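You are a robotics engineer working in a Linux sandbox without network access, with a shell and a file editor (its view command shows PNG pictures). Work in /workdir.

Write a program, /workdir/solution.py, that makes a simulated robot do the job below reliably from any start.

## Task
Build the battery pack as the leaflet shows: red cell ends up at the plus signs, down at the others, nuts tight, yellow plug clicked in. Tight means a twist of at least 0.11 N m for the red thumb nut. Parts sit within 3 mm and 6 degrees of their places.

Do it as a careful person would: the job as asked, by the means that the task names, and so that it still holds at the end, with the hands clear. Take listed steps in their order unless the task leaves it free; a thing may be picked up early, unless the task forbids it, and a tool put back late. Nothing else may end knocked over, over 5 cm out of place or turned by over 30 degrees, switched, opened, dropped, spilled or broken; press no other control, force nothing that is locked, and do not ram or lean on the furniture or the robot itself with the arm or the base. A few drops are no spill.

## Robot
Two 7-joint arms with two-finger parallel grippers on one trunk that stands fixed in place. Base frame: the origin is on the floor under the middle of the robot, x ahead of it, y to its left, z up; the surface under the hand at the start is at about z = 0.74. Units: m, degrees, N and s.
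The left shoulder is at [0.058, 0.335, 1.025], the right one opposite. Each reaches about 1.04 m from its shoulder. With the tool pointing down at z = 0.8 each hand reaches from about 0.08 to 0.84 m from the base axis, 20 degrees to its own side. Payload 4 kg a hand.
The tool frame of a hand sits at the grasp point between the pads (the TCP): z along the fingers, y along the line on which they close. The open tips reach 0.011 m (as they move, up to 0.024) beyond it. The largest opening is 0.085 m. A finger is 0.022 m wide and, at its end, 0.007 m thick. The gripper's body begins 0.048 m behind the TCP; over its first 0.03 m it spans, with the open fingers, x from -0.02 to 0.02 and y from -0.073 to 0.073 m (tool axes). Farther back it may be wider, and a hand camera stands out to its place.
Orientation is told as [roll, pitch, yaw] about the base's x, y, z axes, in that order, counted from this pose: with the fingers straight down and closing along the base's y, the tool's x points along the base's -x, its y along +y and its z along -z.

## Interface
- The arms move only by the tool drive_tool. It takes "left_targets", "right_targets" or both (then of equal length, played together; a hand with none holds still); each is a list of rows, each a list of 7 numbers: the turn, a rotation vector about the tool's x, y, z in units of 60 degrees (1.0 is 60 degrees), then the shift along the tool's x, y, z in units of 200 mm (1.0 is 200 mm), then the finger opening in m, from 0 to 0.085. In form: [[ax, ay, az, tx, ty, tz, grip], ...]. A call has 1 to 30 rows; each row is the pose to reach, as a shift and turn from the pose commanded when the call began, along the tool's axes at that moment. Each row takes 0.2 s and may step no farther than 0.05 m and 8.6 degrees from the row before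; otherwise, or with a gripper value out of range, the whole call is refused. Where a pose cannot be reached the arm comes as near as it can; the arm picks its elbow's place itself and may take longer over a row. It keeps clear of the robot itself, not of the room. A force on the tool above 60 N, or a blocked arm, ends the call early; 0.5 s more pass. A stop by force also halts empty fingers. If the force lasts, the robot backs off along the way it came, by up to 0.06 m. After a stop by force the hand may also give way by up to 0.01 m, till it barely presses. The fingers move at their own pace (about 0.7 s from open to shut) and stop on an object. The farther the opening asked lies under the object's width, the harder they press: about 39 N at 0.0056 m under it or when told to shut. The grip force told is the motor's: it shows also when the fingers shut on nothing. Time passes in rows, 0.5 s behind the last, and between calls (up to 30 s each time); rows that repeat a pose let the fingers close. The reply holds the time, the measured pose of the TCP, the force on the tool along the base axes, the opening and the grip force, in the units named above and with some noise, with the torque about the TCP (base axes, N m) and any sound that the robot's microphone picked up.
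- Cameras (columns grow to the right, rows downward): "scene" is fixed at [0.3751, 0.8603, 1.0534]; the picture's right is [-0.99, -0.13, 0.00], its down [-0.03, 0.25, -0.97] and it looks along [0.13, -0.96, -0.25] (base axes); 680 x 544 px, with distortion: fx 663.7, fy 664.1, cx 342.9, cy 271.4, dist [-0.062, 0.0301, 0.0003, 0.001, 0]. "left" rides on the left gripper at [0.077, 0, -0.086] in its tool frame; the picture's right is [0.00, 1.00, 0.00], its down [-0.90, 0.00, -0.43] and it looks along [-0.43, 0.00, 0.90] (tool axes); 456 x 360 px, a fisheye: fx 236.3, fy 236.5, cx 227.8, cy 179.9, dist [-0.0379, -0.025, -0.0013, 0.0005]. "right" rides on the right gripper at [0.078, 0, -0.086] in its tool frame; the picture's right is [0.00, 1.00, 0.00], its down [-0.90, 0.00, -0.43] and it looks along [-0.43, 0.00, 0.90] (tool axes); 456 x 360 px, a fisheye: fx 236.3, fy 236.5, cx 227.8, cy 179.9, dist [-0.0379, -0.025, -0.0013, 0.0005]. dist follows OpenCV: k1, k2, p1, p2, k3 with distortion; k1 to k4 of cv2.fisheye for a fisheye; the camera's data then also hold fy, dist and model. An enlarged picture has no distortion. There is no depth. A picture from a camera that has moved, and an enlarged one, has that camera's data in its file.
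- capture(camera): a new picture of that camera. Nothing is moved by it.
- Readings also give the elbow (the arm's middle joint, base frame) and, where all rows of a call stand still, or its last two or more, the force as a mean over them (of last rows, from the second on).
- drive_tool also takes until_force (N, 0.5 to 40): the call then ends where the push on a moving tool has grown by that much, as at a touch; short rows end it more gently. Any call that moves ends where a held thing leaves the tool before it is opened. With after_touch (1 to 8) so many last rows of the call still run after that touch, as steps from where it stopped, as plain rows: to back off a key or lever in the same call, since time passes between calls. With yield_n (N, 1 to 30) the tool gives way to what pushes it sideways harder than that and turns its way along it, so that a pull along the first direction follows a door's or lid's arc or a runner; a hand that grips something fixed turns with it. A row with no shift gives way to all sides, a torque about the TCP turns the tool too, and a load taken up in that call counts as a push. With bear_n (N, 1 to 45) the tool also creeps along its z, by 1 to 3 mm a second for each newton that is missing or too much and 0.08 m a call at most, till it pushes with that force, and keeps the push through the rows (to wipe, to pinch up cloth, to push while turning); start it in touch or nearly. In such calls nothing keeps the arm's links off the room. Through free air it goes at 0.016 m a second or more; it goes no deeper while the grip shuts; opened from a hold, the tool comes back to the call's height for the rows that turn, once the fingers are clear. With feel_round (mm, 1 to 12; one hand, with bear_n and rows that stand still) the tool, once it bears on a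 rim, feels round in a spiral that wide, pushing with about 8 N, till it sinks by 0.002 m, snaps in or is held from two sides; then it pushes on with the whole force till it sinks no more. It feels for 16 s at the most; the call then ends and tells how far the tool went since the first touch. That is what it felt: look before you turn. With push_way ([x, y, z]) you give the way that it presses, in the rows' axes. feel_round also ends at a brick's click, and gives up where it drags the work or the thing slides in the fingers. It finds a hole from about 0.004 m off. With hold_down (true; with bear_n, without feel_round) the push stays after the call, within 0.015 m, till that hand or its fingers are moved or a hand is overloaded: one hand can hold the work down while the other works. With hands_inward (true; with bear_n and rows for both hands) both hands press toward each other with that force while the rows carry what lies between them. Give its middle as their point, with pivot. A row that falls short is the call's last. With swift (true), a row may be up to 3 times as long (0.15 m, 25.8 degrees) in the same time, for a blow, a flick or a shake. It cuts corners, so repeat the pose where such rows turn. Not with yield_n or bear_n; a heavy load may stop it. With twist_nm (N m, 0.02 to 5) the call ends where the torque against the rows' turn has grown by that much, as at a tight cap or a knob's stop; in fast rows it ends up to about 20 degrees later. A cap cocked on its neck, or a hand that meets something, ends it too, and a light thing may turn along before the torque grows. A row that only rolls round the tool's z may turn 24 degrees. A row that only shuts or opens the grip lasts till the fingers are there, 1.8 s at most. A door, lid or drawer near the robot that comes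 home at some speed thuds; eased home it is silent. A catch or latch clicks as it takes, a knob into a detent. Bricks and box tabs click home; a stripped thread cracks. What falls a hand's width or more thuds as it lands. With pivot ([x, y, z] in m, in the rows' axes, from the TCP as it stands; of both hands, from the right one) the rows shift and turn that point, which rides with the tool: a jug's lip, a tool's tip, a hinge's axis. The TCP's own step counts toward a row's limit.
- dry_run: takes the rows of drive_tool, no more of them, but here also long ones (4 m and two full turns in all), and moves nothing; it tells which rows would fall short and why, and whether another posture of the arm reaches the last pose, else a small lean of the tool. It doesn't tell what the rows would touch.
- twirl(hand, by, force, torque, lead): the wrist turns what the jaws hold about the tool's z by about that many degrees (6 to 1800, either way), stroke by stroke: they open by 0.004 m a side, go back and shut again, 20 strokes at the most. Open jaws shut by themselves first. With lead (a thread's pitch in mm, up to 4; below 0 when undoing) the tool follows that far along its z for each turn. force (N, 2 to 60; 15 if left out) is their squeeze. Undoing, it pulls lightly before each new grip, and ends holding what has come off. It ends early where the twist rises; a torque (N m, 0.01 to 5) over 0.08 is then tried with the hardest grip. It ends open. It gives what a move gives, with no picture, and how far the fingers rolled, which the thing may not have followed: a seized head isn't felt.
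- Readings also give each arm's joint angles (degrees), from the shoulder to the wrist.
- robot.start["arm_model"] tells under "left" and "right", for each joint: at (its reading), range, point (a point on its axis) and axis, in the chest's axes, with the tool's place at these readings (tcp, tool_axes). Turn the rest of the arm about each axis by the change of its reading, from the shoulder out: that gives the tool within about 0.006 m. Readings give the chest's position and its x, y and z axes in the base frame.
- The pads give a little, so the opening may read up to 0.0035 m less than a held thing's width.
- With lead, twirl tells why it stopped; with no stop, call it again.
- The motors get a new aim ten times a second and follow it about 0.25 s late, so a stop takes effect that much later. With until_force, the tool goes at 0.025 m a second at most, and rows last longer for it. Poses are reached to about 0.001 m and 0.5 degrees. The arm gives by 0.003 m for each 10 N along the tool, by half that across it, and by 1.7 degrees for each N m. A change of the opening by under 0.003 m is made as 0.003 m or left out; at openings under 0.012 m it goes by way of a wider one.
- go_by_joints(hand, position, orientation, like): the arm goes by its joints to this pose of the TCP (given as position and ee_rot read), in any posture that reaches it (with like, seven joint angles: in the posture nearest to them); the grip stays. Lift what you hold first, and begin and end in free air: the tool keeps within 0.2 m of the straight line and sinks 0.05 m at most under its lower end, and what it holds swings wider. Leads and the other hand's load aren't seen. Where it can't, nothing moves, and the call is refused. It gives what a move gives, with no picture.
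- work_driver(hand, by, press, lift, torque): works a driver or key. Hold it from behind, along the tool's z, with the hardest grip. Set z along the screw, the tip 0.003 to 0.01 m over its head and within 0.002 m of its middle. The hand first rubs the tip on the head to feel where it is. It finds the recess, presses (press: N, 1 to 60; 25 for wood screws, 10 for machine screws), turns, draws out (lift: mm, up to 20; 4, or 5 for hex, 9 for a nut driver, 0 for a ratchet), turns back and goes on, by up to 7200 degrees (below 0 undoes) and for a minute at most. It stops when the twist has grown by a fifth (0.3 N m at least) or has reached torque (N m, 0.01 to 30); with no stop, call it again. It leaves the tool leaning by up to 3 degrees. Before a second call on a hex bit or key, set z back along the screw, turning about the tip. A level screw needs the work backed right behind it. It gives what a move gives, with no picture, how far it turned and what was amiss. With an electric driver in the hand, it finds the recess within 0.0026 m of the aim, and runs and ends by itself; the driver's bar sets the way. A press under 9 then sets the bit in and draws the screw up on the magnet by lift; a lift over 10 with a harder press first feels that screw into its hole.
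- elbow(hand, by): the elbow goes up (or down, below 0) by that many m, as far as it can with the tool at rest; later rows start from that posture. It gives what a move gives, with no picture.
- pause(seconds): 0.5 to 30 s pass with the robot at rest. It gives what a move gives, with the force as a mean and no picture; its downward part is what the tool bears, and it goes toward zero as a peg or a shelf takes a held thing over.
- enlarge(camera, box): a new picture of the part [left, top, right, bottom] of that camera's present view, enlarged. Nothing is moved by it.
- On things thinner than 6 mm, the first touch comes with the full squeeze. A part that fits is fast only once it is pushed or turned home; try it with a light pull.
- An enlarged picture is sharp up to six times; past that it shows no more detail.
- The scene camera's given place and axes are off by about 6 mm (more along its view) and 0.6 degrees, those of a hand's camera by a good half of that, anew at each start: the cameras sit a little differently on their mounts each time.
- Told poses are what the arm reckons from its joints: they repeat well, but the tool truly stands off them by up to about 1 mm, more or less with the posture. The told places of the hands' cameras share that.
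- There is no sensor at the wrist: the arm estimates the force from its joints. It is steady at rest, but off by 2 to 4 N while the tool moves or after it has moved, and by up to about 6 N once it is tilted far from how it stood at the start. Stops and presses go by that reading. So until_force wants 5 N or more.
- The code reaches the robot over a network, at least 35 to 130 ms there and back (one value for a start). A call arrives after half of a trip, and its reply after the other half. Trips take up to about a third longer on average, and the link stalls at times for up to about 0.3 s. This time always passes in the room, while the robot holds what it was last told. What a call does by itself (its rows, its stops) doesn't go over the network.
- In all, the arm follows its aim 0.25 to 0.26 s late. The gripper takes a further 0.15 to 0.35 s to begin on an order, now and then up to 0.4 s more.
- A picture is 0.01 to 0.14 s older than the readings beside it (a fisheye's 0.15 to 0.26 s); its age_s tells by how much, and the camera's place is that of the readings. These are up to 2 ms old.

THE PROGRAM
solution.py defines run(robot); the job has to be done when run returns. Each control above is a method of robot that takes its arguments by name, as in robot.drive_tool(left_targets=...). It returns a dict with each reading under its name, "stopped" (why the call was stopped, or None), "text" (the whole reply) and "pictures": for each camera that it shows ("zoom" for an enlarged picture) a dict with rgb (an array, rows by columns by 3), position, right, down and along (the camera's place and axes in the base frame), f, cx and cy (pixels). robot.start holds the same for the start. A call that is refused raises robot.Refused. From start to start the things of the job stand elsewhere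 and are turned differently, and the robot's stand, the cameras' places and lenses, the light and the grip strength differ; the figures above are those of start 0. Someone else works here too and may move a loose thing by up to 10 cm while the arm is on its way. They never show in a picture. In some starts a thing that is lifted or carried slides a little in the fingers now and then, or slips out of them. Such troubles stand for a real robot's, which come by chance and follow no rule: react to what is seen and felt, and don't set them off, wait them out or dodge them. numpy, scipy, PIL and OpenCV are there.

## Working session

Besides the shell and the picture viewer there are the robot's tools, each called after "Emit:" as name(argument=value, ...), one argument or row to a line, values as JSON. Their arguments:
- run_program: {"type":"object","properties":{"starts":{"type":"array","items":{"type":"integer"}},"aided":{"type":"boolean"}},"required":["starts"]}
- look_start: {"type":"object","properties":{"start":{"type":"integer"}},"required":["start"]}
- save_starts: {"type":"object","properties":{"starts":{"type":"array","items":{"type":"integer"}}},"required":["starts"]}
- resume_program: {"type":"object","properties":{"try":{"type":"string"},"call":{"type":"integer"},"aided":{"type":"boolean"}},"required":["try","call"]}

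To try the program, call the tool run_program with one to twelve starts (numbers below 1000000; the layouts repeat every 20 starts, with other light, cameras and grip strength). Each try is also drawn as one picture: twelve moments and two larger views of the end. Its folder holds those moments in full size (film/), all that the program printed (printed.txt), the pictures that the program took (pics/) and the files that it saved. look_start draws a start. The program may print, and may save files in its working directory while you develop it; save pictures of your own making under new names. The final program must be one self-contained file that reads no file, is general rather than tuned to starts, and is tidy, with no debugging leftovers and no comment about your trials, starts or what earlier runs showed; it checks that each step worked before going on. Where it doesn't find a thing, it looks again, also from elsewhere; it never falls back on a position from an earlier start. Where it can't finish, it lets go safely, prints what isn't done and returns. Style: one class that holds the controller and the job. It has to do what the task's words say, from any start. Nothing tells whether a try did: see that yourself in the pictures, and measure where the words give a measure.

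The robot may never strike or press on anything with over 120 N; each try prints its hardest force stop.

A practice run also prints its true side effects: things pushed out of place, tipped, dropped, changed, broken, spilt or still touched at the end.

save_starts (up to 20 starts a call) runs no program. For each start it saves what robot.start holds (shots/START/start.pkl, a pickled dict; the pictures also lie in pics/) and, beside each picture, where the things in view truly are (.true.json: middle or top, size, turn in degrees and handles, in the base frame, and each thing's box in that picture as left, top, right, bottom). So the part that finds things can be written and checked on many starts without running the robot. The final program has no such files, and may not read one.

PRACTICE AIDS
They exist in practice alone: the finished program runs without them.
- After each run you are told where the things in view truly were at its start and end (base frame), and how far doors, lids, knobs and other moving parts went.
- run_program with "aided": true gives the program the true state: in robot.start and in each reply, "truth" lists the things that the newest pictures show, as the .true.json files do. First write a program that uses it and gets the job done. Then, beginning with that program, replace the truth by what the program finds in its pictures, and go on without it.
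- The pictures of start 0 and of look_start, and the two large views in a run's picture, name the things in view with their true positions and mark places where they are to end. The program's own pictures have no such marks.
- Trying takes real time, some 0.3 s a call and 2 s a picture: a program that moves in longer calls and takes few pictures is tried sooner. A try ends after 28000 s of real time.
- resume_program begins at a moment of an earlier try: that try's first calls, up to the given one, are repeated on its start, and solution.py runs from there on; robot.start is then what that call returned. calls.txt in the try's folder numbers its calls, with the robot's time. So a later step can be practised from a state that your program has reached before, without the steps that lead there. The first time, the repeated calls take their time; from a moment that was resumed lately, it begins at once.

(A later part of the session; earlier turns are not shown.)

```bash
cd /workdir && cat dev/p1_geo.py
```

```text
"""Builds the six-cell battery pack that the leaflet shows.

Both hand cameras are calibrated on the holder's contacts. Parts are found by colour in a plan
view of the bench, measured by fitting their outlines to enlarged pictures, and measured again in
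the hand just before they are set. Cells and plug lie flat: the left hand picks them up and passes
them to the right hand, which takes them by the end that is to be on top.

Poses are 4 x 4 matrices in metres. Shapes are given in millimetres. A part's x runs along it, its
y is the way it is gripped and its z points up while it lies on the bench. The holder's x runs
towards the socket and its y towards the leaflet, with the origin on the bench under the middle of
the row of pockets.
"""
from itertools import product
from types import SimpleNamespace

import cv2
import numpy as np
from scipy.optimize import least_squares
from scipy.spatial.transform import Rotation

MM = 0.001
X, Y, Z = np.eye(3)


def turn(degrees):
    return Rotation.from_rotvec(np.array(degrees, float), degrees=True).as_matrix()


def rotation_of(axes):
    return Rotation.from_matrix(axes).as_rotvec(degrees=True)


def pose(position=(0, 0, 0), axes=None):
    result = np.eye(4)
    result[:3, 3] = position
    if axes is not None:
        result[:3, :3] = axes
    return result


def placed(x=0, y=0, z=0, yaw=0):
    return pose(MM * np.array([x, y, z]), turn(yaw * Z))


def raised(frame, millimetres):
    return placed(z=millimetres) @ frame


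def inverse(frame):
    return pose(-frame[:3, :3].T @ frame[:3, 3], frame[:3, :3].T)


def apply(frame, points):
    return np.asarray(points, float) @ frame[:3, :3].T + frame[:3, 3]


def heading(frame):
    return np.degrees(np.arctan2(frame[1, 0], frame[0, 0]))


def levelled(frame):
    return pose(frame[:3, 3], turn(heading(frame) * Z))


def gap(first, second):
    """Distance in millimetres and angle in degrees between two poses."""
    change = inverse(first) @ second
    return np.linalg.norm(change[:3, 3]) / MM, np.linalg.norm(rotation_of(change[:3, :3]))


def between(first, second, share):
    change = inverse(first) @ second
    return first @ pose(share * change[:3, 3], turn(share * rotation_of(change[:3, :3])))


def ring(x, z, radius, count=72):
    angle = np.linspace(0, 2 * np.pi, count, endpoint=False)
    return MM * np.c_[x + radius * np.cos(angle), radius * np.sin(angle), np.full(count, z)]


def hoops(*sections):
    """Circles round the x axis, each given as (x, radius)."""
    return np.vstack([ring(0, x, radius)[:, ::-1] for x, radius in sections])


def slab(start, end, half_width, heights, corner):
    """Rectangles with rounded corners, one at each height."""
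    centres = product((start + corner, end - corner), (corner - half_width, half_width - corner), heights)
    return np.vstack([ring(x, z, corner, 24) + y * MM * Y for x, y, z in centres])


def block(xs, ys, zs, spacing=1000):
    """A grid of points that fills a box."""
    ticks = [np.linspace(a, b, 1 + int(np.ceil(abs(b - a) / spacing))) for a, b in (xs, ys, zs)]
    return MM * np.array(list(product(*ticks)))


# The robot.
SIDES = {"left": 1, "right": -1}
DOWN = np.diag([-1.0, 1.0, -1.0])
SHOULDER = np.array([0.058, 0.335, 1.025])
WRIST = 0.309
EASY_REACH, FULL_REACH, LEAST_REACH = 0.705, 0.73, 0.27
WIDEST, PLAY = 85, 10
PARKING = np.array([0.38, 0.43, 1.0])
FINGER_ROW, IMAGE_RADIUS = 222, 212

# The holder and the leaflet.
BENCH_HEIGHT = 0.74
POCKETS = 26 * (np.arange(6) - 2.5)
CONTACT_HEIGHT, RIM_HEIGHT, CELL_TOP = 10, 22, 53
STUDS, STUD_TOP, THREAD_PITCH = (-92, 92), 82.5, 0.8
FRAME_SEAT, LINK_SEAT, COVER_SEAT, NUT_SEAT = 43, 52.5, 57, 71
SOCKET, SOCKET_TOP = 116, 22
TRAVEL_HEIGHT = 150
HOLDER_SCORE = 1.0
HOLDER_POINTS = np.vstack([block((-140, 140), (-35, 35), (6, 6), 5), block((-104, 128), (-21, 21), (12, 12), 5),
                           block((-80, 123), (-16, 16), (RIM_HEIGHT, RIM_HEIGHT), 5)]
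                          + [block((x - 2.5, x + 2.5), (-2.5, 2.5), (20, STUD_TOP), 6) for x in STUDS])
# The leaflet's usual distance from the holder, the middles of its drawings, and the space to keep out of.
LEAFLET_DISTANCE = 135
LEAFLET_DRAWINGS = np.array([(-104, 31, 61), (95, 22, 44)])
LEAFLET_POINTS = np.vstack([block((-222, 222), (-12, -12), (0, 275), 12)]
                           + [block((x, x), (0, 240), (0, 275), 14) for x in (-222, 222)])
LEAFLET_POINTS[:, 1] += 0.505 * LEAFLET_POINTS[:, 2]
TIGHTENING_TORQUE = 0.17

# Hue and its tolerance in degrees.
HUES = {"red": (2, 11), "orange": (20, 7), "copper": (24, 14), "wood": (31, 5), "yellow": (43, 7),
        "green": (125, 45), "blue": (222, 30)}
BENCH_BRIGHTNESS = 110

# A shape is a list of convex pieces: (points, what its edge looks like, the way it faces if it is flat).
STUD_SHAPE = [(np.vstack([ring(x, 76, 2.5), ring(x, 80, 2.5), ring(x, STUD_TOP, 1.3)]), "bright", None)
              for x in STUDS]
SOCKET_SHAPE = [(slab(SOCKET - 6.85, SOCKET + 6.85, 10.85, (10, SOCKET_TOP), 0.1), "yellow", None)]


def part_kind(**facts):
    """What is known of a kind of part.

    side is the hand that looks for it first. colour, area (square mm), seen_at (height) and middle
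    (along x) tell how it shows in a plan view, and doubts which turns that leaves open. lies_at is
    the height of its origin, give or take rise. quality is the share of its outline that has to
    fit. stroke is how far it is lowered after it first meets the pack.
    """
    return SimpleNamespace(**{"middle": 0, "doubts": (0,), "lies_at": 0, "rise": 1, "quality": 0.4, **facts})


BAR = ((-101, 101), (-18, 18), (0, 14))
PARTS = {
    "cell": part_kind(
        side="left", colour="green", area=(330, 1400), seen_at=19, middle=-5, doubts=(0, 180), lies_at=17, rise=4,
        stroke=12, extent=((-22, 22), (-11.5, 11.5), (-11.5, 11.5)),
        shape=[(hoops((-21, 10.7), (-20.5, 11.2), (11, 11.2)), "green", None),
               (hoops((11, 11.2), (20.5, 11.2), (21, 10.7)), "red", None),
               (hoops((21.7, 5)), "bare", X), (hoops((-21, 9.5)), "bare", -X)]),
    "frame": part_kind(
        side="right", seen_at=12, stroke=STUD_TOP - FRAME_SEAT, extent=BAR,
        shape=[(ring(x, 14, 2.9), "any", Z) for x in STUDS] + [(ring(x, 14, 12), "any", Z) for x in POCKETS]
        + [(slab(-101, 101, 18, [14], 4), "any", Z)]),
    "link": part_kind(
        side="right", colour="orange", area=(400, 1600), seen_at=8, stroke=6,
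        extent=((-23.5, 23.5), (-10.5, 10.5), (0, 15)),
        shape=[(slab(-23.55, 23.55, 10.55, (5.1, 6.5), 10.5), "copper", None),
               (slab(-13.8, 13.8, 5.75, (6.5, 14.6), 0.8), "copper", None)]
        + [(np.vstack([ring(x, 1, 10.55), ring(x, 6.5, 10.55)]), "copper", None) for x in (-13, 13)]),
    "cover": part_kind(
        side="right", colour="blue", area=(3500, 13000), seen_at=12, stroke=STUD_TOP - COVER_SEAT, extent=BAR,
        shape=[(slab(-101, 101, 18, (11, 14), 4), "blue", None), (slab(-55, 55, 10, [14], 0.1), "bare", Z)]
        + [(ring(x, 14, 2.9), "any", Z) for x in STUDS]),
    "nut": part_kind(
        side="left", colour="red", area=(100, 520), seen_at=8, stroke=2, extent=((-8, 8), (-8, 8), (0, 13)),
        shape=[(np.vstack([ring(0, 3, 8), ring(0, 13, 8)]), "red", None), (ring(0, 13, 2.7), "dark", Z)]),
    "plug": part_kind(
        side="left", colour="yellow", area=(280, 1200), seen_at=6, middle=5, doubts=range(0, 360, 45), lies_at=6,
        rise=2, stroke=12, extent=((-12, 27), (-10, 10), (-6, 6)),
        shape=[(slab(-12, 0, 8, (-4, 4), 0.3), "yellow", None),
               (np.vstack([slab(0, 20, 10, (-5, 5), 0.8), slab(0.8, 19.2, 9.2, (-5.8, 5.8), 0.8)]), "yellow", None)]),
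}
CLUTTER_HEIGHTS = {"green": 24, "red": 13, "orange": 14, "blue": 14, "yellow": 12, "wood": 10}


def grip_from_above(width, height, floor, slides=(0,), yaws=(0, 180), leans=(0, 8, 16, 24, 32)):
    """The part's width, the heights of the pads' middle and of the lowest fingertip, and the choice
    of places along the part, of turns about the upright and of leans about the closing line."""
    return SimpleNamespace(width=width, height=height, floor=floor, slides=slides, yaws=yaws,
                           leans=sorted({side * lean for lean in leans for side in (-1, 1)}))


# The first grip of each part serves for assembly, the others only for moving it to a better spot.
BAR_GRIPS = [grip_from_above(36, 9, 4, (0, -25, 25)), grip_from_above(36, 9, 4, (-50, 50, -75, 75))]
GRIPS = {
    "cell": [grip_from_above(22.8, 0, -5.5, (-14.5,), (0,), (0, 8, 16)), grip_from_above(22.8, 0, -5.5),
             grip_from_above(43, 0, -5.5, yaws=(90, 270))],
    "frame": BAR_GRIPS,
    "link": [grip_from_above(11.5, 11, 7.5, (0, -5, 5)), grip_from_above(28, 11, 7.5, yaws=(90, 270))],
    "cover": BAR_GRIPS,
    "nut": [grip_from_above(16, 8, 3.5, yaws=range(0, 360, 30), leans=(0,)),
            grip_from_above(16, 8, 3.5, yaws=range(0, 360, 30))],
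    "plug": [grip_from_above(16, 0, -4, (-13,), (0,), (0, 8, 16)), grip_from_above(20, 1, -3, (10, 16, 22))],
}
# How the right hand takes the parts that the left hand passes to it, as if they stood upright.
UPRIGHT = pose(axes=turn(-90 * Y))
TAKING_GRIPS = {"cell": grip_from_above(22.8, 12, 3.5, yaws=(0,), leans=(0, 5, 10, 15, 20, 25)),
                "plug": grip_from_above(20, 13, 5, (0, -2), (0,), (0, 5, 10, 15))}
REVERSED = placed(yaw=180)

# Where each hand looks for loose parts, in the holder's frame.
SURVEY_SPOTS = {"left": ((-290, -30), (-60, -10), (-450, 40)), "right": ((270, 20), (40, -10), (430, 60))}
# Twist, place along and across the holder, camera height and lean of the views that calibrate a camera.
CALIBRATION_VIEWS = ((90, 0, 0, 300, 0), (90, -45, 0, 195, 0), (90, 45, 0, 195, 0), (90, 0, 0, 205, 20),
                     (180, 40, 0, 205, 0), (180, -40, 0, 205, 0), (180, 0, 0, 205, 20),
                     (270, 0, -35, 205, 0), (270, 0, 35, 205, 0))

# The plan view of the bench: its millimetres per pixel and its points in the holder's frame.
PLAN_STEP = 1.5
PLAN = MM * np.stack(np.meshgrid(np.arange(-620, 620, PLAN_STEP), np.arange(-300, 360, PLAN_STEP), 0), -1)[:, :, 0]


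def fingertip(opening):
    """How many millimetres the fingertips reach beyond the TCP."""
    return 24 - 13 * (max(opening - 15, 0) / 70) ** 2.1


def hand_boxes(opening):
    """Boxes in the tool's frame that hold the fingers, the gripper, the wrist and, last, the camera."""
    half, tip = opening / 2, fingertip(opening)
    sided = [(11, half, half + 8, tip - 13, tip), (12, half, half + 16, tip - 40, tip - 13),
             (20, 5, half + 33, -78, tip - 40)]
    boxes = [((-x, x), (side * a, side * b), (top, bottom)) for x, a, b, top, bottom in sided for side in (-1, 1)]
    return boxes + [((-20, 20), (-45, 45), (-78, -48)), ((-44, 44), (-44, 44), (-310, -78)),
                    ((55, 100), (-20, 20), (-110, -66))]


def distances(points, frame, extent):
    """Distances in millimetres from points to a box; negative inside it."""
    low, high = np.array(extent).T
    local = apply(inverse(frame), points) / MM
    beyond = np.maximum(low - local, local - high)
    return np.linalg.norm(np.maximum(beyond, 0), axis=1) + np.minimum(beyond.max(1), 0)


def clearance(points, tool, opening):
    """Millimetres between the hand and the nearest of the points, as far as they are close."""
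    near = points[distances(points, tool, ((-44, 100), (-90, 90), (-310, 24))) < 10]
    return min(distances(near, tool, box).min(initial=10) for box in hand_boxes(opening))


def grasps(grip):
    """The tool poses that a grip offers, in the part's frame."""
    for slide, yaw, lean in product(grip.slides, grip.yaws, grip.leans):
        axes = turn(yaw * Z) @ turn(lean * Y) @ DOWN
        cos, sin = np.cos(np.radians(lean)), abs(np.sin(np.radians(lean)))
        back = fingertip(grip.width) + (grip.floor - grip.height + 11 * sin) / cos
        yield pose(MM * (slide * X + grip.height * Z - back * axes[:, 2]), axes)


def tool_axes(twist, swing=(0, 0, 0)):
    """Tool axes from a lean, given as a level rotation vector, and then a turn about the upright."""
    return turn(twist * Z) @ turn(swing) @ DOWN


def twist_and_swing(tool, near):
    """Undoes tool_axes, with the twist wound to within half a turn of near."""
    across = np.cross(-Z, tool[:3, 2])
    size = np.linalg.norm(across) + 1e-12
    swing = across / size * np.degrees(np.arctan2(size, -tool[2, 2]))
    twist = heading(turn(-swing) @ tool[:3, :3] @ DOWN)
    return near + (twist - near + 180) % 360 - 180, turn(-twist * Z) @ swing


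def line(start, end, step, winding=0):
    """Tool poses from start to end, a row apart. The twist changes by as near to winding as it can."""
    twist, swing = twist_and_swing(start, 0)
    end_twist, end_swing = twist_and_swing(end, twist + winding)
    angle = abs(end_twist - twist) + np.linalg.norm(end_swing - swing)
    shares = np.linspace(0, 1, 1 + int(np.ceil(max(gap(start, end)[0] / step, angle / 8, 0.1))))[1:]
    return [pose(start[:3, 3] + share * (end - start)[:3, 3],
                 tool_axes(twist + share * (end_twist - twist), swing + share * (end_swing - swing)))
            for share in shares]


def turned_about(frame, point, degrees):
    axes = turn(degrees)
    return pose(point - axes @ point, axes) @ frame


def arm_vector(hand, tool):
    """From the shoulder to the wrist."""
    return tool[:3, 3] - WRIST * tool[:3, 2] - SHOULDER * [1, SIDES[hand], 1]


def stretch(hand, tool):
    return np.linalg.norm(arm_vector(hand, tool))


def middle_twist(hand, tool):
    """The twist at which the last joint is in the middle of its range."""
    arm = arm_vector(hand, tool)
    return np.degrees(np.arctan2(arm[1], arm[0])) + 165 * SIDES[hand]


def within_reach(hand, tool, reach=EASY_REACH, about=None):
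    """The tool pose, leaned outwards about a point as far as the arm needs to reach it."""
    about = tool[:3, 3] if about is None else about
    axis = np.cross(arm_vector(hand, tool), Z)
    for lean in np.arange(0, 50, 0.5):
        leaned = turned_about(tool, about, lean * axis / np.linalg.norm(axis))
        if stretch(hand, leaned) <= reach:
            break
    return leaned


def told_pose(picture):
    return pose(picture["position"], np.array([picture[axis] for axis in ("right", "down", "along")]).T)


def project(view, points):
    local = apply(inverse(view["pose"]), points)
    radius = np.hypot(local[..., 0], local[..., 1]) + 1e-12
    if view.get("model") == "fisheye":
        angle = np.minimum(np.arctan2(radius, local[..., 2]), 1.4)
        scale = angle * np.polyval([*view["dist"][::-1], 1], angle ** 2) / radius
    else:
        scale = 1 / np.maximum(local[..., 2], 1e-3)
    return local[..., :2] * scale[..., None] * [view["f"], view.get("fy", view["f"])] + [view["cx"], view["cy"]]


def sample(image, pixels):
    pixels = pixels.astype(np.float32)
    return cv2.remap(image, pixels[..., 0], pixels[..., 1], cv2.INTER_LINEAR, borderMode=cv2.BORDER_REPLICATE)


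def likeness(rgb, colour):
    """How much each pixel has the colour, from 0 to 1."""
    hsv = cv2.cvtColor(rgb.astype(np.float32), cv2.COLOR_RGB2HSV)
    hue, tolerance = HUES[colour]
    off = np.abs((hsv[..., 0] - hue + 180) % 360 - 180)
    saturation = hsv[..., 1] * hsv[..., 2] / (hsv[..., 2] + 10)
    return np.clip(2.5 - 2 * off / tolerance, 0, 1) * np.clip((saturation - 0.18) / 0.17, 0, 1)


def outline(view, shape, frame):
    """Points on the visible edges of a shape, with their outward directions in the picture, piece by piece."""
    eye = apply(inverse(frame), view["pose"][:3, 3])
    pieces = []
    for cloud, look, facing in shape:
        sight = eye - cloud.mean(0)
        if facing is None or facing @ sight > 0.25 * np.linalg.norm(sight):
            pixels = project(view, apply(frame, cloud)).astype(np.float32)
            order = cv2.convexHull(pixels, returnPoints=False)[:, 0]
            pieces.append(SimpleNamespace(corners=cloud[order], hull=pixels[order], look=look,
                                          solid=facing is None, distance=np.linalg.norm(sight)))
    for piece in pieces:
        steps = np.roll(piece.hull, -1, 0) - piece.hull
        lengths = np.linalg.norm(steps, axis=1) + 1e-9
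        ends = np.cumsum(lengths)
        along = np.linspace(0, ends[-1], int(np.clip(ends[-1] / 4, 24, 300)), endpoint=False)
        side = np.searchsorted(ends, along, side="right")
        share = (1 - (ends[side] - along) / lengths[side])[:, None]
        points = piece.corners[side] + share * (np.roll(piece.corners, -1, 0) - piece.corners)[side]
        spots = project(view, apply(frame, points))
        keep = np.all((spots > 4) & (spots < np.array(view["rgb"].shape[1::-1]) - 5), axis=1)
        for other in pieces:
            if other is not piece and piece.solid and other.solid and (
                    other.look == piece.look or other.distance < piece.distance):
                keep &= [cv2.pointPolygonTest(other.hull, tuple(spot), True) < 1 for spot in spots.tolist()]
        if keep.any():
            yield points[keep], (steps[side, ::-1] * [1, -1] / lengths[side, None])[keep], piece.look


def find_edges(view, pixels, normals, look, reach):
    """The edge of the given look within reach of each pixel along its normal, and whether there is one."""
    offsets = np.arange(-reach - 4, reach + 5)
    lines = pixels[:, None] + offsets[None, :, None] * normals[:, None]
    sideways = normals[:, None, ::-1] * [1, -1]
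    profile = np.mean([sample(view["smooth"], lines + k * sideways) for k in (-1.5, 0, 1.5)], axis=0)
    slope = np.linalg.norm(np.gradient(profile, axis=1), axis=2)
    score = slope[:, 4:-4]
    score = np.sqrt(score) * (score >= slope[:, 3:-5]) * (score >= slope[:, 5:-3]) * (score > 1.2)
    if look in ("dark", "bright"):
        light = profile.sum(2)
        score *= (light[:, 2:-6] > light[:, 6:-2]) == (look == "bright")
    elif look != "any":
        if look == "bare":
            inside = 1 - sum(likeness(profile, colour) for colour in ("red", "green", "blue"))
        else:
            inside = likeness(profile, look)
        score *= np.clip(inside[:, 1:-7] - inside[:, 7:-1] - 0.3, 0, None)
    score *= np.exp(-0.5 * (offsets[4:-4] / reach) ** 2)
    rows, best = np.arange(len(pixels)), score.argmax(1) + 4
    before, peak, after = slope[rows, best - 1], slope[rows, best], slope[rows, best + 1]
    fraction = np.clip(0.5 * (before - after) / np.minimum(before - 2 * peak + after, -1e-6), -0.5, 0.5)
    return pixels + (offsets[best] + fraction)[:, None] * normals, score.max(1) > 0


def fit(views, shape, start, slack, axes=np.eye(3), reaches=(24, 16, 8, 4, 3)):
    """The pose near start at which a shape fits the pictures, and the share of its outline that fits.

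    slack gives the likely shifts (mm) and turns (degrees) from start, along and about the axes.
    """
    def moved(change):
        return pose(start[:3, 3] + axes @ change[:3] * MM, turn(axes @ change[3:]) @ start[:3, :3])

    def errors(change):
        frame = moved(change)
        return np.concatenate([np.zeros(0)] + [((project(view, apply(frame, points)) - edges) * normals).sum(1)
                                               for view, points, normals, edges in matches])

    change, stiffness = np.zeros(6), 1 / np.array(slack, float) ** 2
    for reach in reaches:
        matches, total, frame = [], 0, moved(change)
        for view in views:
            for points, normals, look in outline(view, shape, frame):
                edges, found = find_edges(view, project(view, apply(frame, points)), normals, look, reach)
                matches.append((view, points[found], normals[found], edges[found]))
                total += len(points)
        error = errors(change)
        if len(error) < 10:
            return start, 0.0
        slopes = np.array([errors(change + 0.01 * unit) - error for unit in np.eye(6)]).T / 0.01
        for _ in range(4):
            weights = 300 / max(len(error), 40) / (1 + (error / max(0.7, reach / 4)) ** 2)
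            change = change - np.linalg.solve(slopes.T * weights @ slopes + np.diag(stiffness),
                                              slopes.T * weights @ error + stiffness * change)
            error = errors(change)
    return moved(change), np.sum(np.abs(error) < 1.3) / total


def blobs(mask):
    """The patches of a plan-view mask, each as its points in millimetres and its own mask."""
    count, labels, stats, _ = cv2.connectedComponentsWithStats(mask.astype(np.uint8))
    for label in range(1, count):
        if stats[label, cv2.CC_STAT_AREA] * PLAN_STEP ** 2 > 60:
            own = labels == label
            yield PLAN[own][:, :2] / MM, own


def grown(mask, millimetres):
    size = 2 * round(millimetres / PLAN_STEP) + 1
    return cv2.dilate(mask.astype(np.uint8), cv2.getStructuringElement(cv2.MORPH_ELLIPSE, (size, size))) > 0


def long_way(points):
    """The direction in degrees in which points spread most."""
    direction = np.linalg.eigh(np.cov(points.T))[1][:, 1]
    return np.degrees(np.arctan2(direction[1], direction[0]))


def best_match(layers, yaws, score):
    """Slides and turns a pattern over plan-view layers; gives its best place in the plan and its score.

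    score(mean) rates the pattern, where mean(layer, points) is a layer's mean at the pattern's points.
    """
    def mean(name, points):
        kernel = np.zeros((101, 101), np.float32)
        cells = np.round(apply(placed(yaw=yaw), points)[:, :2] / (2 * PLAN_STEP * MM)).astype(int) + 50
        np.add.at(kernel, (cells[:, 1], cells[:, 0]), 1 / len(cells))
        return cv2.filter2D(small[name], -1, kernel)

    small = {name: cv2.GaussianBlur(layer.astype(np.float32), (0, 0), 0.8)[::2, ::2] for name, layer in layers.items()}
    best = (None, -np.inf)
    for yaw in yaws:
        scores = score(mean)
        row, column = np.unravel_index(scores.argmax(), scores.shape)
        if scores[row, column] > best[1]:
            best = pose(PLAN[2 * row, 2 * column], turn(yaw * Z)), scores[row, column]
    return best



def match_holder(rgb, seen):
    """The holder in a plan view: a dark bar on a bright plate, with the yellow socket at its end."""
    def score(mean):
        contrast = mean("light", plate) - mean("light", bar)
        return (contrast + 2 * mean("yellow", socket) - 4 * mean("blue", bar)) * (mean("seen", bar) > 0.95)

    bar, socket = block((-100, 100), (-12, 12), (0, 0), 3), block((110, 126), (-10, 10), (0, 0), 3)
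    plate = np.vstack([block((-135, 135), (25 * side, 31 * side), (0, 0), 3) for side in (-1, 1)]
                      + [block((-135, -113), (-22, 22), (0, 0), 3)])
    layers = {"light": np.log(rgb.mean(2) + 8), "seen": seen, "yellow": likeness(rgb, "yellow"),
              "blue": likeness(rgb, "blue")}
    return best_match(layers, range(-20, 21, 2), score)


def match_frame(rgb, seen):
    """The frame in a plan view: a colourless bar that is darker than the bench on all four sides."""
    def score(mean):
        sides = [mean("light", block((-95, 95), (y, 1.2 * y), (0, 0), 3)) for y in (-27, 27)]
        ends = [mean("light", block((x, 1.06 * x), (-15, 15), (0, 0), 3)) for x in (-109, 109)]
        around = (np.minimum(*sides) + np.minimum(*ends)) / 2
        return np.minimum(around, np.minimum(*sides)) - mean("light", bar) - mean("coloured", bar)

    bar = block((-99, 99), (-16, 16), (0, 0), 3)
    coloured = np.max([likeness(rgb, colour) for colour in HUES], axis=0)
    light = np.log(np.clip(np.where(seen & (coloured < 0.5), rgb.mean(2), BENCH_BRIGHTNESS), 45, BENCH_BRIGHTNESS))
    return best_match({"light": light, "coloured": coloured}, range(0, 180, 4), score)
```

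```bash
cd /workdir && sed -n 1,330p dev/p2_job.py
```

```text
class PackBuilder:
    """Drives the two arms and builds the pack. A step that doesn't work raises RuntimeError."""

    def __init__(self, robot):
        self.robot, self.readings = robot, robot.start
        self.opening = dict.fromkeys(SIDES, WIDEST)
        self.aim = {hand: self.tool(hand) for hand in SIDES}
        self.held = dict.fromkeys(SIDES)
        self.cameras = {hand: SimpleNamespace(lens=robot.start["pictures"][hand], correction=np.eye(4), gains=1,
                                              mount=inverse(self.tool(hand)) @ told_pose(robot.start["pictures"][hand]))
                        for hand in SIDES}
        self.holder = pose((0.55, 0, BENCH_HEIGHT), turn(-90 * Z))
        self.leaflet = np.zeros((0, 3))
        self.pack = HOLDER_POINTS

    # Moving the arms.

    def call(self, control, **arguments):
        reply = getattr(self.robot, control)(**arguments)
        self.readings = {**self.readings, **reply}
        return reply

    def tool(self, hand):
        axes = Rotation.from_euler("xyz", self.readings[hand + "_ee_rot"], degrees=True).as_matrix()
        return pose(self.readings[hand + "_position"], axes @ DOWN)

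    def height(self, frame):
        return (frame[2, 3] - self.holder[2, 3]) / MM

    def drive(self, hand, path, **options):
        """Runs the tool through the poses and tells whether it was stopped at a touch.

        Rows count from the commanded pose. The tool rests a little off it, so that pose is
        reckoned along and only drawn gently towards the readings.
        """
        for first in range(0, len(path), 30):
            steps = [inverse(self.aim[hand]) @ target for target in path[first:first + 30]]
            rows = [np.r_[rotation_of(step[:3, :3]) / 60, step[:3, 3] / 0.2, self.opening[hand] * MM].tolist()
                    for step in steps]
            stopped = self.call("drive_tool", **{hand + "_targets": rows}, **options)["stopped"]
            aim, tool = self.aim[hand] @ steps[-1], self.tool(hand)
            distance, angle = gap(aim, tool)
            self.aim[hand] = tool if stopped or distance > 1.5 or angle > 0.9 else between(aim, tool, 0.25)
            self.check_hold(hand)
            if stopped and not options:
                raise RuntimeError(f"the {hand} arm was stopped: {stopped}")
            if stopped:
                return True
        return False

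    def move(self, hand, target, step=25, rest=0, **options):
        return self.drive(hand, line(self.aim[hand], target, step) + [target] * rest, **options)

    def settle(self, hand, target):
        for allowed in (0.8, 0.8, 2):
            self.move(hand, target, rest=1)
            distance, angle = gap(self.tool(hand), target)
            if distance < allowed and angle < allowed / 2:
                return
        raise RuntimeError(f"the {hand} hand doesn't reach its place")

    def travel(self, hand, target):
        """Goes over everything on the bench, and makes large moves and turns well in front of the leaflet."""
        def aloft(tool):
            return within_reach(hand, raised(tool, max(TRAVEL_HEIGHT - self.height(tool), 0)), FULL_REACH)

        def withdrawn(tool):
            depth = max((inverse(self.holder) @ tool)[1, 3], tool[0, 3] - 0.56, 0)
            return pose(tool[:3, 3] - depth * self.holder[:3, 1], tool[:3, :3])

        here = self.aim[hand]
        roll = SIDES[hand] * self.readings[hand + "_joint angles"][6]
        winding = (twist_and_swing(target, middle_twist(hand, target))[0]
                   - twist_and_swing(here, middle_twist(hand, here) - roll)[0])
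        out, back = [here, aloft(here)], [aloft(target), target]
        if abs(winding) > 20 or np.linalg.norm((target - here)[:2, 3]) > 70 * MM:
            out, back = out + [withdrawn(out[-1])], [withdrawn(back[0])] + back
        route, path = out + back, []
        for start, end in zip(route, route[1:]):
            path += line(start, end, 40, winding if start is out[-1] else 0)
        self.drive(hand, path + [target] * 3)

    def park(self, hand):
        place = PARKING * [1, SIDES[hand], 1]
        if np.linalg.norm(self.tool(hand)[:3, 3] - place) > 20 * MM:
            self.travel(hand, pose(place, tool_axes(120 * SIDES[hand])))

    def make_room_for(self, hand):
        self.park("left" if hand == "right" else "right")

    def set_fingers(self, hand, opening):
        self.opening[hand] = opening
        self.drive(hand, [self.aim[hand]])

    def take_hold(self, kind, choice):
        hand = choice.hand
        self.set_fingers(hand, 0)
        if not -4 < self.readings[hand + "_opening"] / MM - choice.width < 2.5:
            self.set_fingers(hand, choice.width + PLAY)
            self.move(hand, self.aim[hand] @ placed(z=-40))
            raise RuntimeError(f"the {hand} hand missed the {kind}")
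        self.held[hand] = SimpleNamespace(kind=kind, width=choice.width, grasp=choice.grasp)

    def check_hold(self, hand):
        held = self.held[hand]
        if held and self.readings[hand + "_opening"] / MM < held.width - 6:
            self.held[hand] = None
            raise RuntimeError(f"the {held.kind} slipped out of the {hand} hand")

    def let_go(self, hand):
        width, self.held[hand] = self.held[hand].width, None
        self.set_fingers(hand, width + PLAY)

    def held_part(self, hand):
        return self.tool(hand) @ inverse(self.held[hand].grasp)

    # Choosing poses.

    def fixtures(self):
        return np.vstack([apply(self.holder, self.pack), self.leaflet])

    def strain(self, hand, tool, opening, obstacles):
        """How awkward a tool pose is; infinite where it is out of reach or the hand would hit something."""
        reach = stretch(hand, tool)
        if not LEAST_REACH < reach <= FULL_REACH:
            return np.inf
        room = clearance(obstacles, tool, opening)
        middle = middle_twist(hand, tool)
        twist = twist_and_swing(tool, middle)[0]
        return (np.inf if room < -1.5 else 4 * max(6 - room, 0) + max(reach - EASY_REACH, 0) / MM
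                + 0.1 * max(abs(twist - middle) - 100, 0))

    def best_grasp(self, hand, grips, part, obstacles, later=None, stance=np.eye(4)):
        """The easiest grasp of a part, or None if there is none.

        The grips are meant for the part in the given stance. later(grasp, width) is the cost of what follows.
        """
        best, least = None, np.inf
        for grip in grips:
            for grasp in grasps(grip):
                cost = 0.6 * np.degrees(np.arccos(min(-grasp[2, 2], 1))) + 0.1 * abs(grasp[0, 3]) / MM
                grasp = stance @ grasp
                if cost < least:
                    cost += self.strain(hand, part @ grasp, grip.width + PLAY, obstacles)
                if cost < least and later:
                    cost += later(grasp, grip.width)
                if cost < least:
                    best, least = SimpleNamespace(hand=hand, grasp=grasp, width=grip.width, cost=cost), cost
        return best

    def placing(self, hand, kind, seat, grasp, width):
        """The cost of setting a part on its seat with a grasp, and the easier way round to do it."""
        options, fixtures = [], self.fixtures()
        for yaw in (0, 180):
            option = turned_about(seat, seat[:3, 3], yaw * Z)
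            tools = [raised(self.holder @ option @ grasp, above) for above in (0, PARTS[kind].stroke + 4)]
            options.append((sum(self.strain(hand, tool, width + PLAY, fixtures) for tool in tools), option))
        return min(options, key=lambda option: option[0])

    def vantage(self, hand, point, twist, height):
        """A free tool pose, as near the twist as can be, whose camera looks down on a point."""
        best, fixtures = (np.inf, None), self.fixtures()
        for shift, extra in product((0, 60 * Y, -60 * Y, -70 * X, 120 * Y, -120 * Y), (0, 45, -45, 90, -90, 180)):
            axes = tool_axes(twist + extra)
            eye = point + MM * (height * (Z + 0.15 * axes[:, 0]) + shift)
            tool = within_reach(hand, pose(eye - axes @ self.cameras[hand].mount[:3, 3], axes), about=point)
            cost = 0.1 * (abs(extra) + np.linalg.norm(shift))
            if cost < best[0]:
                best = min(best, (cost + self.strain(hand, tool, WIDEST + 20, fixtures), tool), key=lambda o: o[0])
        if best[1] is None:
            raise RuntimeError(f"the {hand} camera can't be brought over its aim")
        return best[1]

    # Seeing.

    def view(self, hand, picture):
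        camera = self.cameras[hand]
        smooth = cv2.GaussianBlur((picture["rgb"] * camera.gains).astype(np.float32), (0, 0), 0.7)
        return {**picture, "pose": told_pose(picture) @ camera.correction, "smooth": smooth}

    def capture(self, hand):
        return self.view(hand, self.call("capture", camera=hand)["pictures"][hand])

    def zoom(self, hand, points):
        """An enlarged picture of the points."""
        camera = self.cameras[hand]
        pixels = project({**camera.lens, "pose": self.tool(hand) @ camera.mount @ camera.correction}, points)
        size = np.array(camera.lens["rgb"].shape[1::-1])
        low, high = np.clip(pixels.min(0), 0, size), np.clip(pixels.max(0), 0, size)
        half = int(np.clip((high - low).max() / 2 + 10, 38, size.min() / 2))
        middle = np.clip((low + high) / 2, half, size - half).astype(int)
        box = np.r_[middle - half, middle + half].tolist()
        return self.view(hand, self.call("enlarge", camera=hand, box=box)["pictures"]["zoom"])

    def close_ups(self, hand, kind, part):
        """Enlarged pictures of a part: one, or one for each half of a long part."""
        (start, end), width, heights = PARTS[kind].extent
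        spans = [(start, 0), (0, end)] if end - start > 100 else [(start, end)]
        return [self.zoom(hand, apply(part, block(span, width, heights))) for span in spans]

    def plan_view(self, view, height, hidden_by=()):
        """A wide picture laid on a level over the bench, and where it shows that level."""
        level = raised(self.holder, height)
        pixels = project(view, apply(level, PLAN))
        seen = ((pixels[..., 1] > 1) & (pixels[..., 1] < FINGER_ROW)
                & (np.linalg.norm(pixels - [view["cx"], view["cy"]], axis=2) < IMAGE_RADIUS)).astype(np.uint8)
        eye = apply(inverse(level), view["pose"][:3, 3])
        for points in hidden_by:
            points = apply(inverse(level), points)
            points = points[points[:, 2] < 0.9 * eye[2]]
            shadow = eye + (points - eye) * (eye[2] / (eye[2] - points[:, 2:]))
            corners = np.round((shadow - PLAN[0, 0])[:, :2] / MM / PLAN_STEP).astype(np.int32)
            cv2.fillConvexPoly(seen, cv2.convexHull(corners), 0)
        return sample(view["smooth"], pixels), seen > 0

    def bench_view(self, view, height):
        """A plan view without the leaflet and the pack."""
        pack = apply(self.holder, self.pack[self.pack[:, 2] > 7 * MM])
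        rgb, seen = self.plan_view(view, height, (self.leaflet, pack))
        return rgb, ~grown(~seen, 3)

    def spot(self, view, kind):
        """Rough poses of what may be loose parts of a kind in a wide picture."""
        spec = PARTS[kind]
        rgb, seen = self.bench_view(view, spec.seen_at)
        if kind == "frame":
            place, score = match_frame(rgb, seen)
            return [self.holder @ place] if score > 0.1 else []
        guesses, red = [], (likeness(rgb, "red") > 0.5) & seen
        for points, own in blobs((likeness(rgb, spec.colour) > 0.5) & seen):
            area, middle, yaw = len(points) * PLAN_STEP ** 2, points.mean(0), long_way(points)
            if spec.area[0] < area < spec.area[1]:
                red_end = PLAN[red & grown(own, 9)][:, :2] / MM
                if kind == "cell" and len(red_end):
                    yaw = np.degrees(np.arctan2(*(red_end.mean(0) - middle)[::-1]))
                guesses.append(placed(*middle, spec.lies_at, yaw) @ placed(x=-spec.middle))
        return [self.holder @ guess for guess in sorted(guesses, key=lambda guess: np.linalg.norm(guess[:2, 3]))]

    def clutter(self, view, kind=None, part=None):
        """Points on the tops of the coloured things in a wide picture, apart from one part."""
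        rgb, seen = self.bench_view(view, 11)
        found = [self.fixtures()]
        for colour, top in CLUTTER_HEIGHTS.items():
            for points, _ in blobs((likeness(rgb, colour) > 0.5) & seen):
                points = apply(self.holder, MM * np.c_[points, np.full(len(points), top)])
                if part is not None and colour != "wood":
                    points = points[distances(points, part, (*PARTS[kind].extent[:2], (-50, 50))) > 6]
                found.append(points[::2])
        return np.vstack(found)

    def fit_loose(self, views, kind, guess):
        part, quality = fit(views, PARTS[kind].shape, guess, (6, 6, PARTS[kind].rise, 3, 3, 12))
        return part if quality > PARTS[kind].quality else None

    def measure_held(self, hand, reaches=(30, 20, 12, 6, 4, 3)):
        """Finds how the held part sits in the fingers."""
        held, tool = self.held[hand], self.tool(hand)
        views = self.close_ups(hand, held.kind, self.held_part(hand))
        for slide in (0, 5 * Z, 5 * X, -5 * X, 10 * Z):
            guess = tool @ pose(MM * slide) @ inverse(held.grasp)
            part, quality = fit(views, PARTS[held.kind].shape, guess, (4, 1, 4, 0.7, 6, 0.7), tool[:3, :3], reaches)
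            if quality > PARTS[held.kind].quality:
                held.grasp = inverse(part) @ tool
                return part
        raise RuntimeError(f"the {held.kind} can't be made out in the {hand} hand")

    # Getting to know the bench.

    def balance_colours(self, hand):
        """Makes the bench round the holder a plain grey, and returns the picture that this was judged by."""
        view = self.capture(hand)
        rgb, seen = self.plan_view(view, 0)
        near = (np.abs(PLAN[..., 0]) < 300 * MM) & (np.abs(PLAN[..., 1]) < 120 * MM)
        self.cameras[hand].gains *= BENCH_BRIGHTNESS / np.median(rgb[seen & near], axis=0)
        return self.view(hand, view)

    def find_holder(self):
        self.make_room_for("right")
        for x, y, lean in ((0.46, -0.03, 15), (0.52, -0.2, 20), (0.46, 0.14, 20), (0.38, -0.03, 0)):
            self.travel("right", pose((x, y, 1.03), tool_axes(0, -lean * Y)))
            rgb, seen = self.plan_view(self.capture("right"), 12)
            place, score = match_holder(rgb, seen & (apply(self.holder, PLAN)[..., 0] < 0.84))
            if score > HOLDER_SCORE:
                self.holder = self.holder @ place
                return
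        raise RuntimeError("the holder wasn't found")

    def study_front(self):
        """Reads the signs and finds the leaflet. Tells for each pocket whether it has a plus sign."""
        for side, back, height in ((0, 55, 240), (50, 70, 270), (-50, 40, 220)):
            place = apply(self.holder, MM * np.array([side, -back, height]))
            self.travel("right", within_reach("right", pose(place, tool_axes(heading(self.holder) + 90, -27 * Y))))
            view = self.balance_colours("right")
            rgb, seen = self.plan_view(view, 12)
            place, score = match_holder(rgb, seen & (np.linalg.norm(PLAN, axis=2) < 180 * MM))
            if score < HOLDER_SCORE:
                continue
            self.holder = self.holder @ place
            leaflet = self.find_leaflet(view)
            face = self.zoom("right", apply(self.holder, block((-85, 85), (-18, -18), (5, 25))))
            signs = [project(face, apply(self.holder, block((x - 7, x + 7), (-18, -18), (5, 25), 1))) for x in POCKETS]
            plus = [likeness(sample(face["smooth"], sign[None]), "red").mean() > 0.08 for sign in signs]
            if leaflet is not None and sum(plus) == 3:
                self.leaflet = apply(leaflet, LEAFLET_POINTS)
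                return plus
        raise RuntimeError("the signs or the leaflet weren't made out")

    def find_leaflet(self, view):
        """The middle of the leaflet's foot, from its two large blue drawings."""
        found = []
        for drawing in LEAFLET_DRAWINGS:
            rgb, seen = self.plan_view(view, drawing[2])
            patches = [points.mean(0) for points, _ in blobs((likeness(rgb, "blue") > 0.5) & seen)
                       if len(points) * PLAN_STEP ** 2 > 800]
            expected = drawing[:2] + [0, LEAFLET_DISTANCE]
            nearest = min(patches, key=lambda patch: np.linalg.norm(patch - expected), default=np.full(2, np.inf))
            if np.linalg.norm(nearest - expected) > 95:
                return None
            found.append(nearest)
        seen_span, span = found[1] - found[0], (LEAFLET_DRAWINGS[1] - LEAFLET_DRAWINGS[0])[:2]
        if abs(np.linalg.norm(seen_span) - np.linalg.norm(span)) > 30:
            return None
        yaw = np.degrees(np.arctan2(*seen_span[::-1]) - np.arctan2(*span[::-1]))
        return self.holder @ placed(*np.mean(found, 0), 0, yaw) @ placed(*-LEAFLET_DRAWINGS.mean(0)[:2])

    def contacts(self, view):
        """The contacts that are in plain sight: their places on the holder and their pixels."""
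        warmth = view["smooth"][..., 0] - view["smooth"][..., 2]
```

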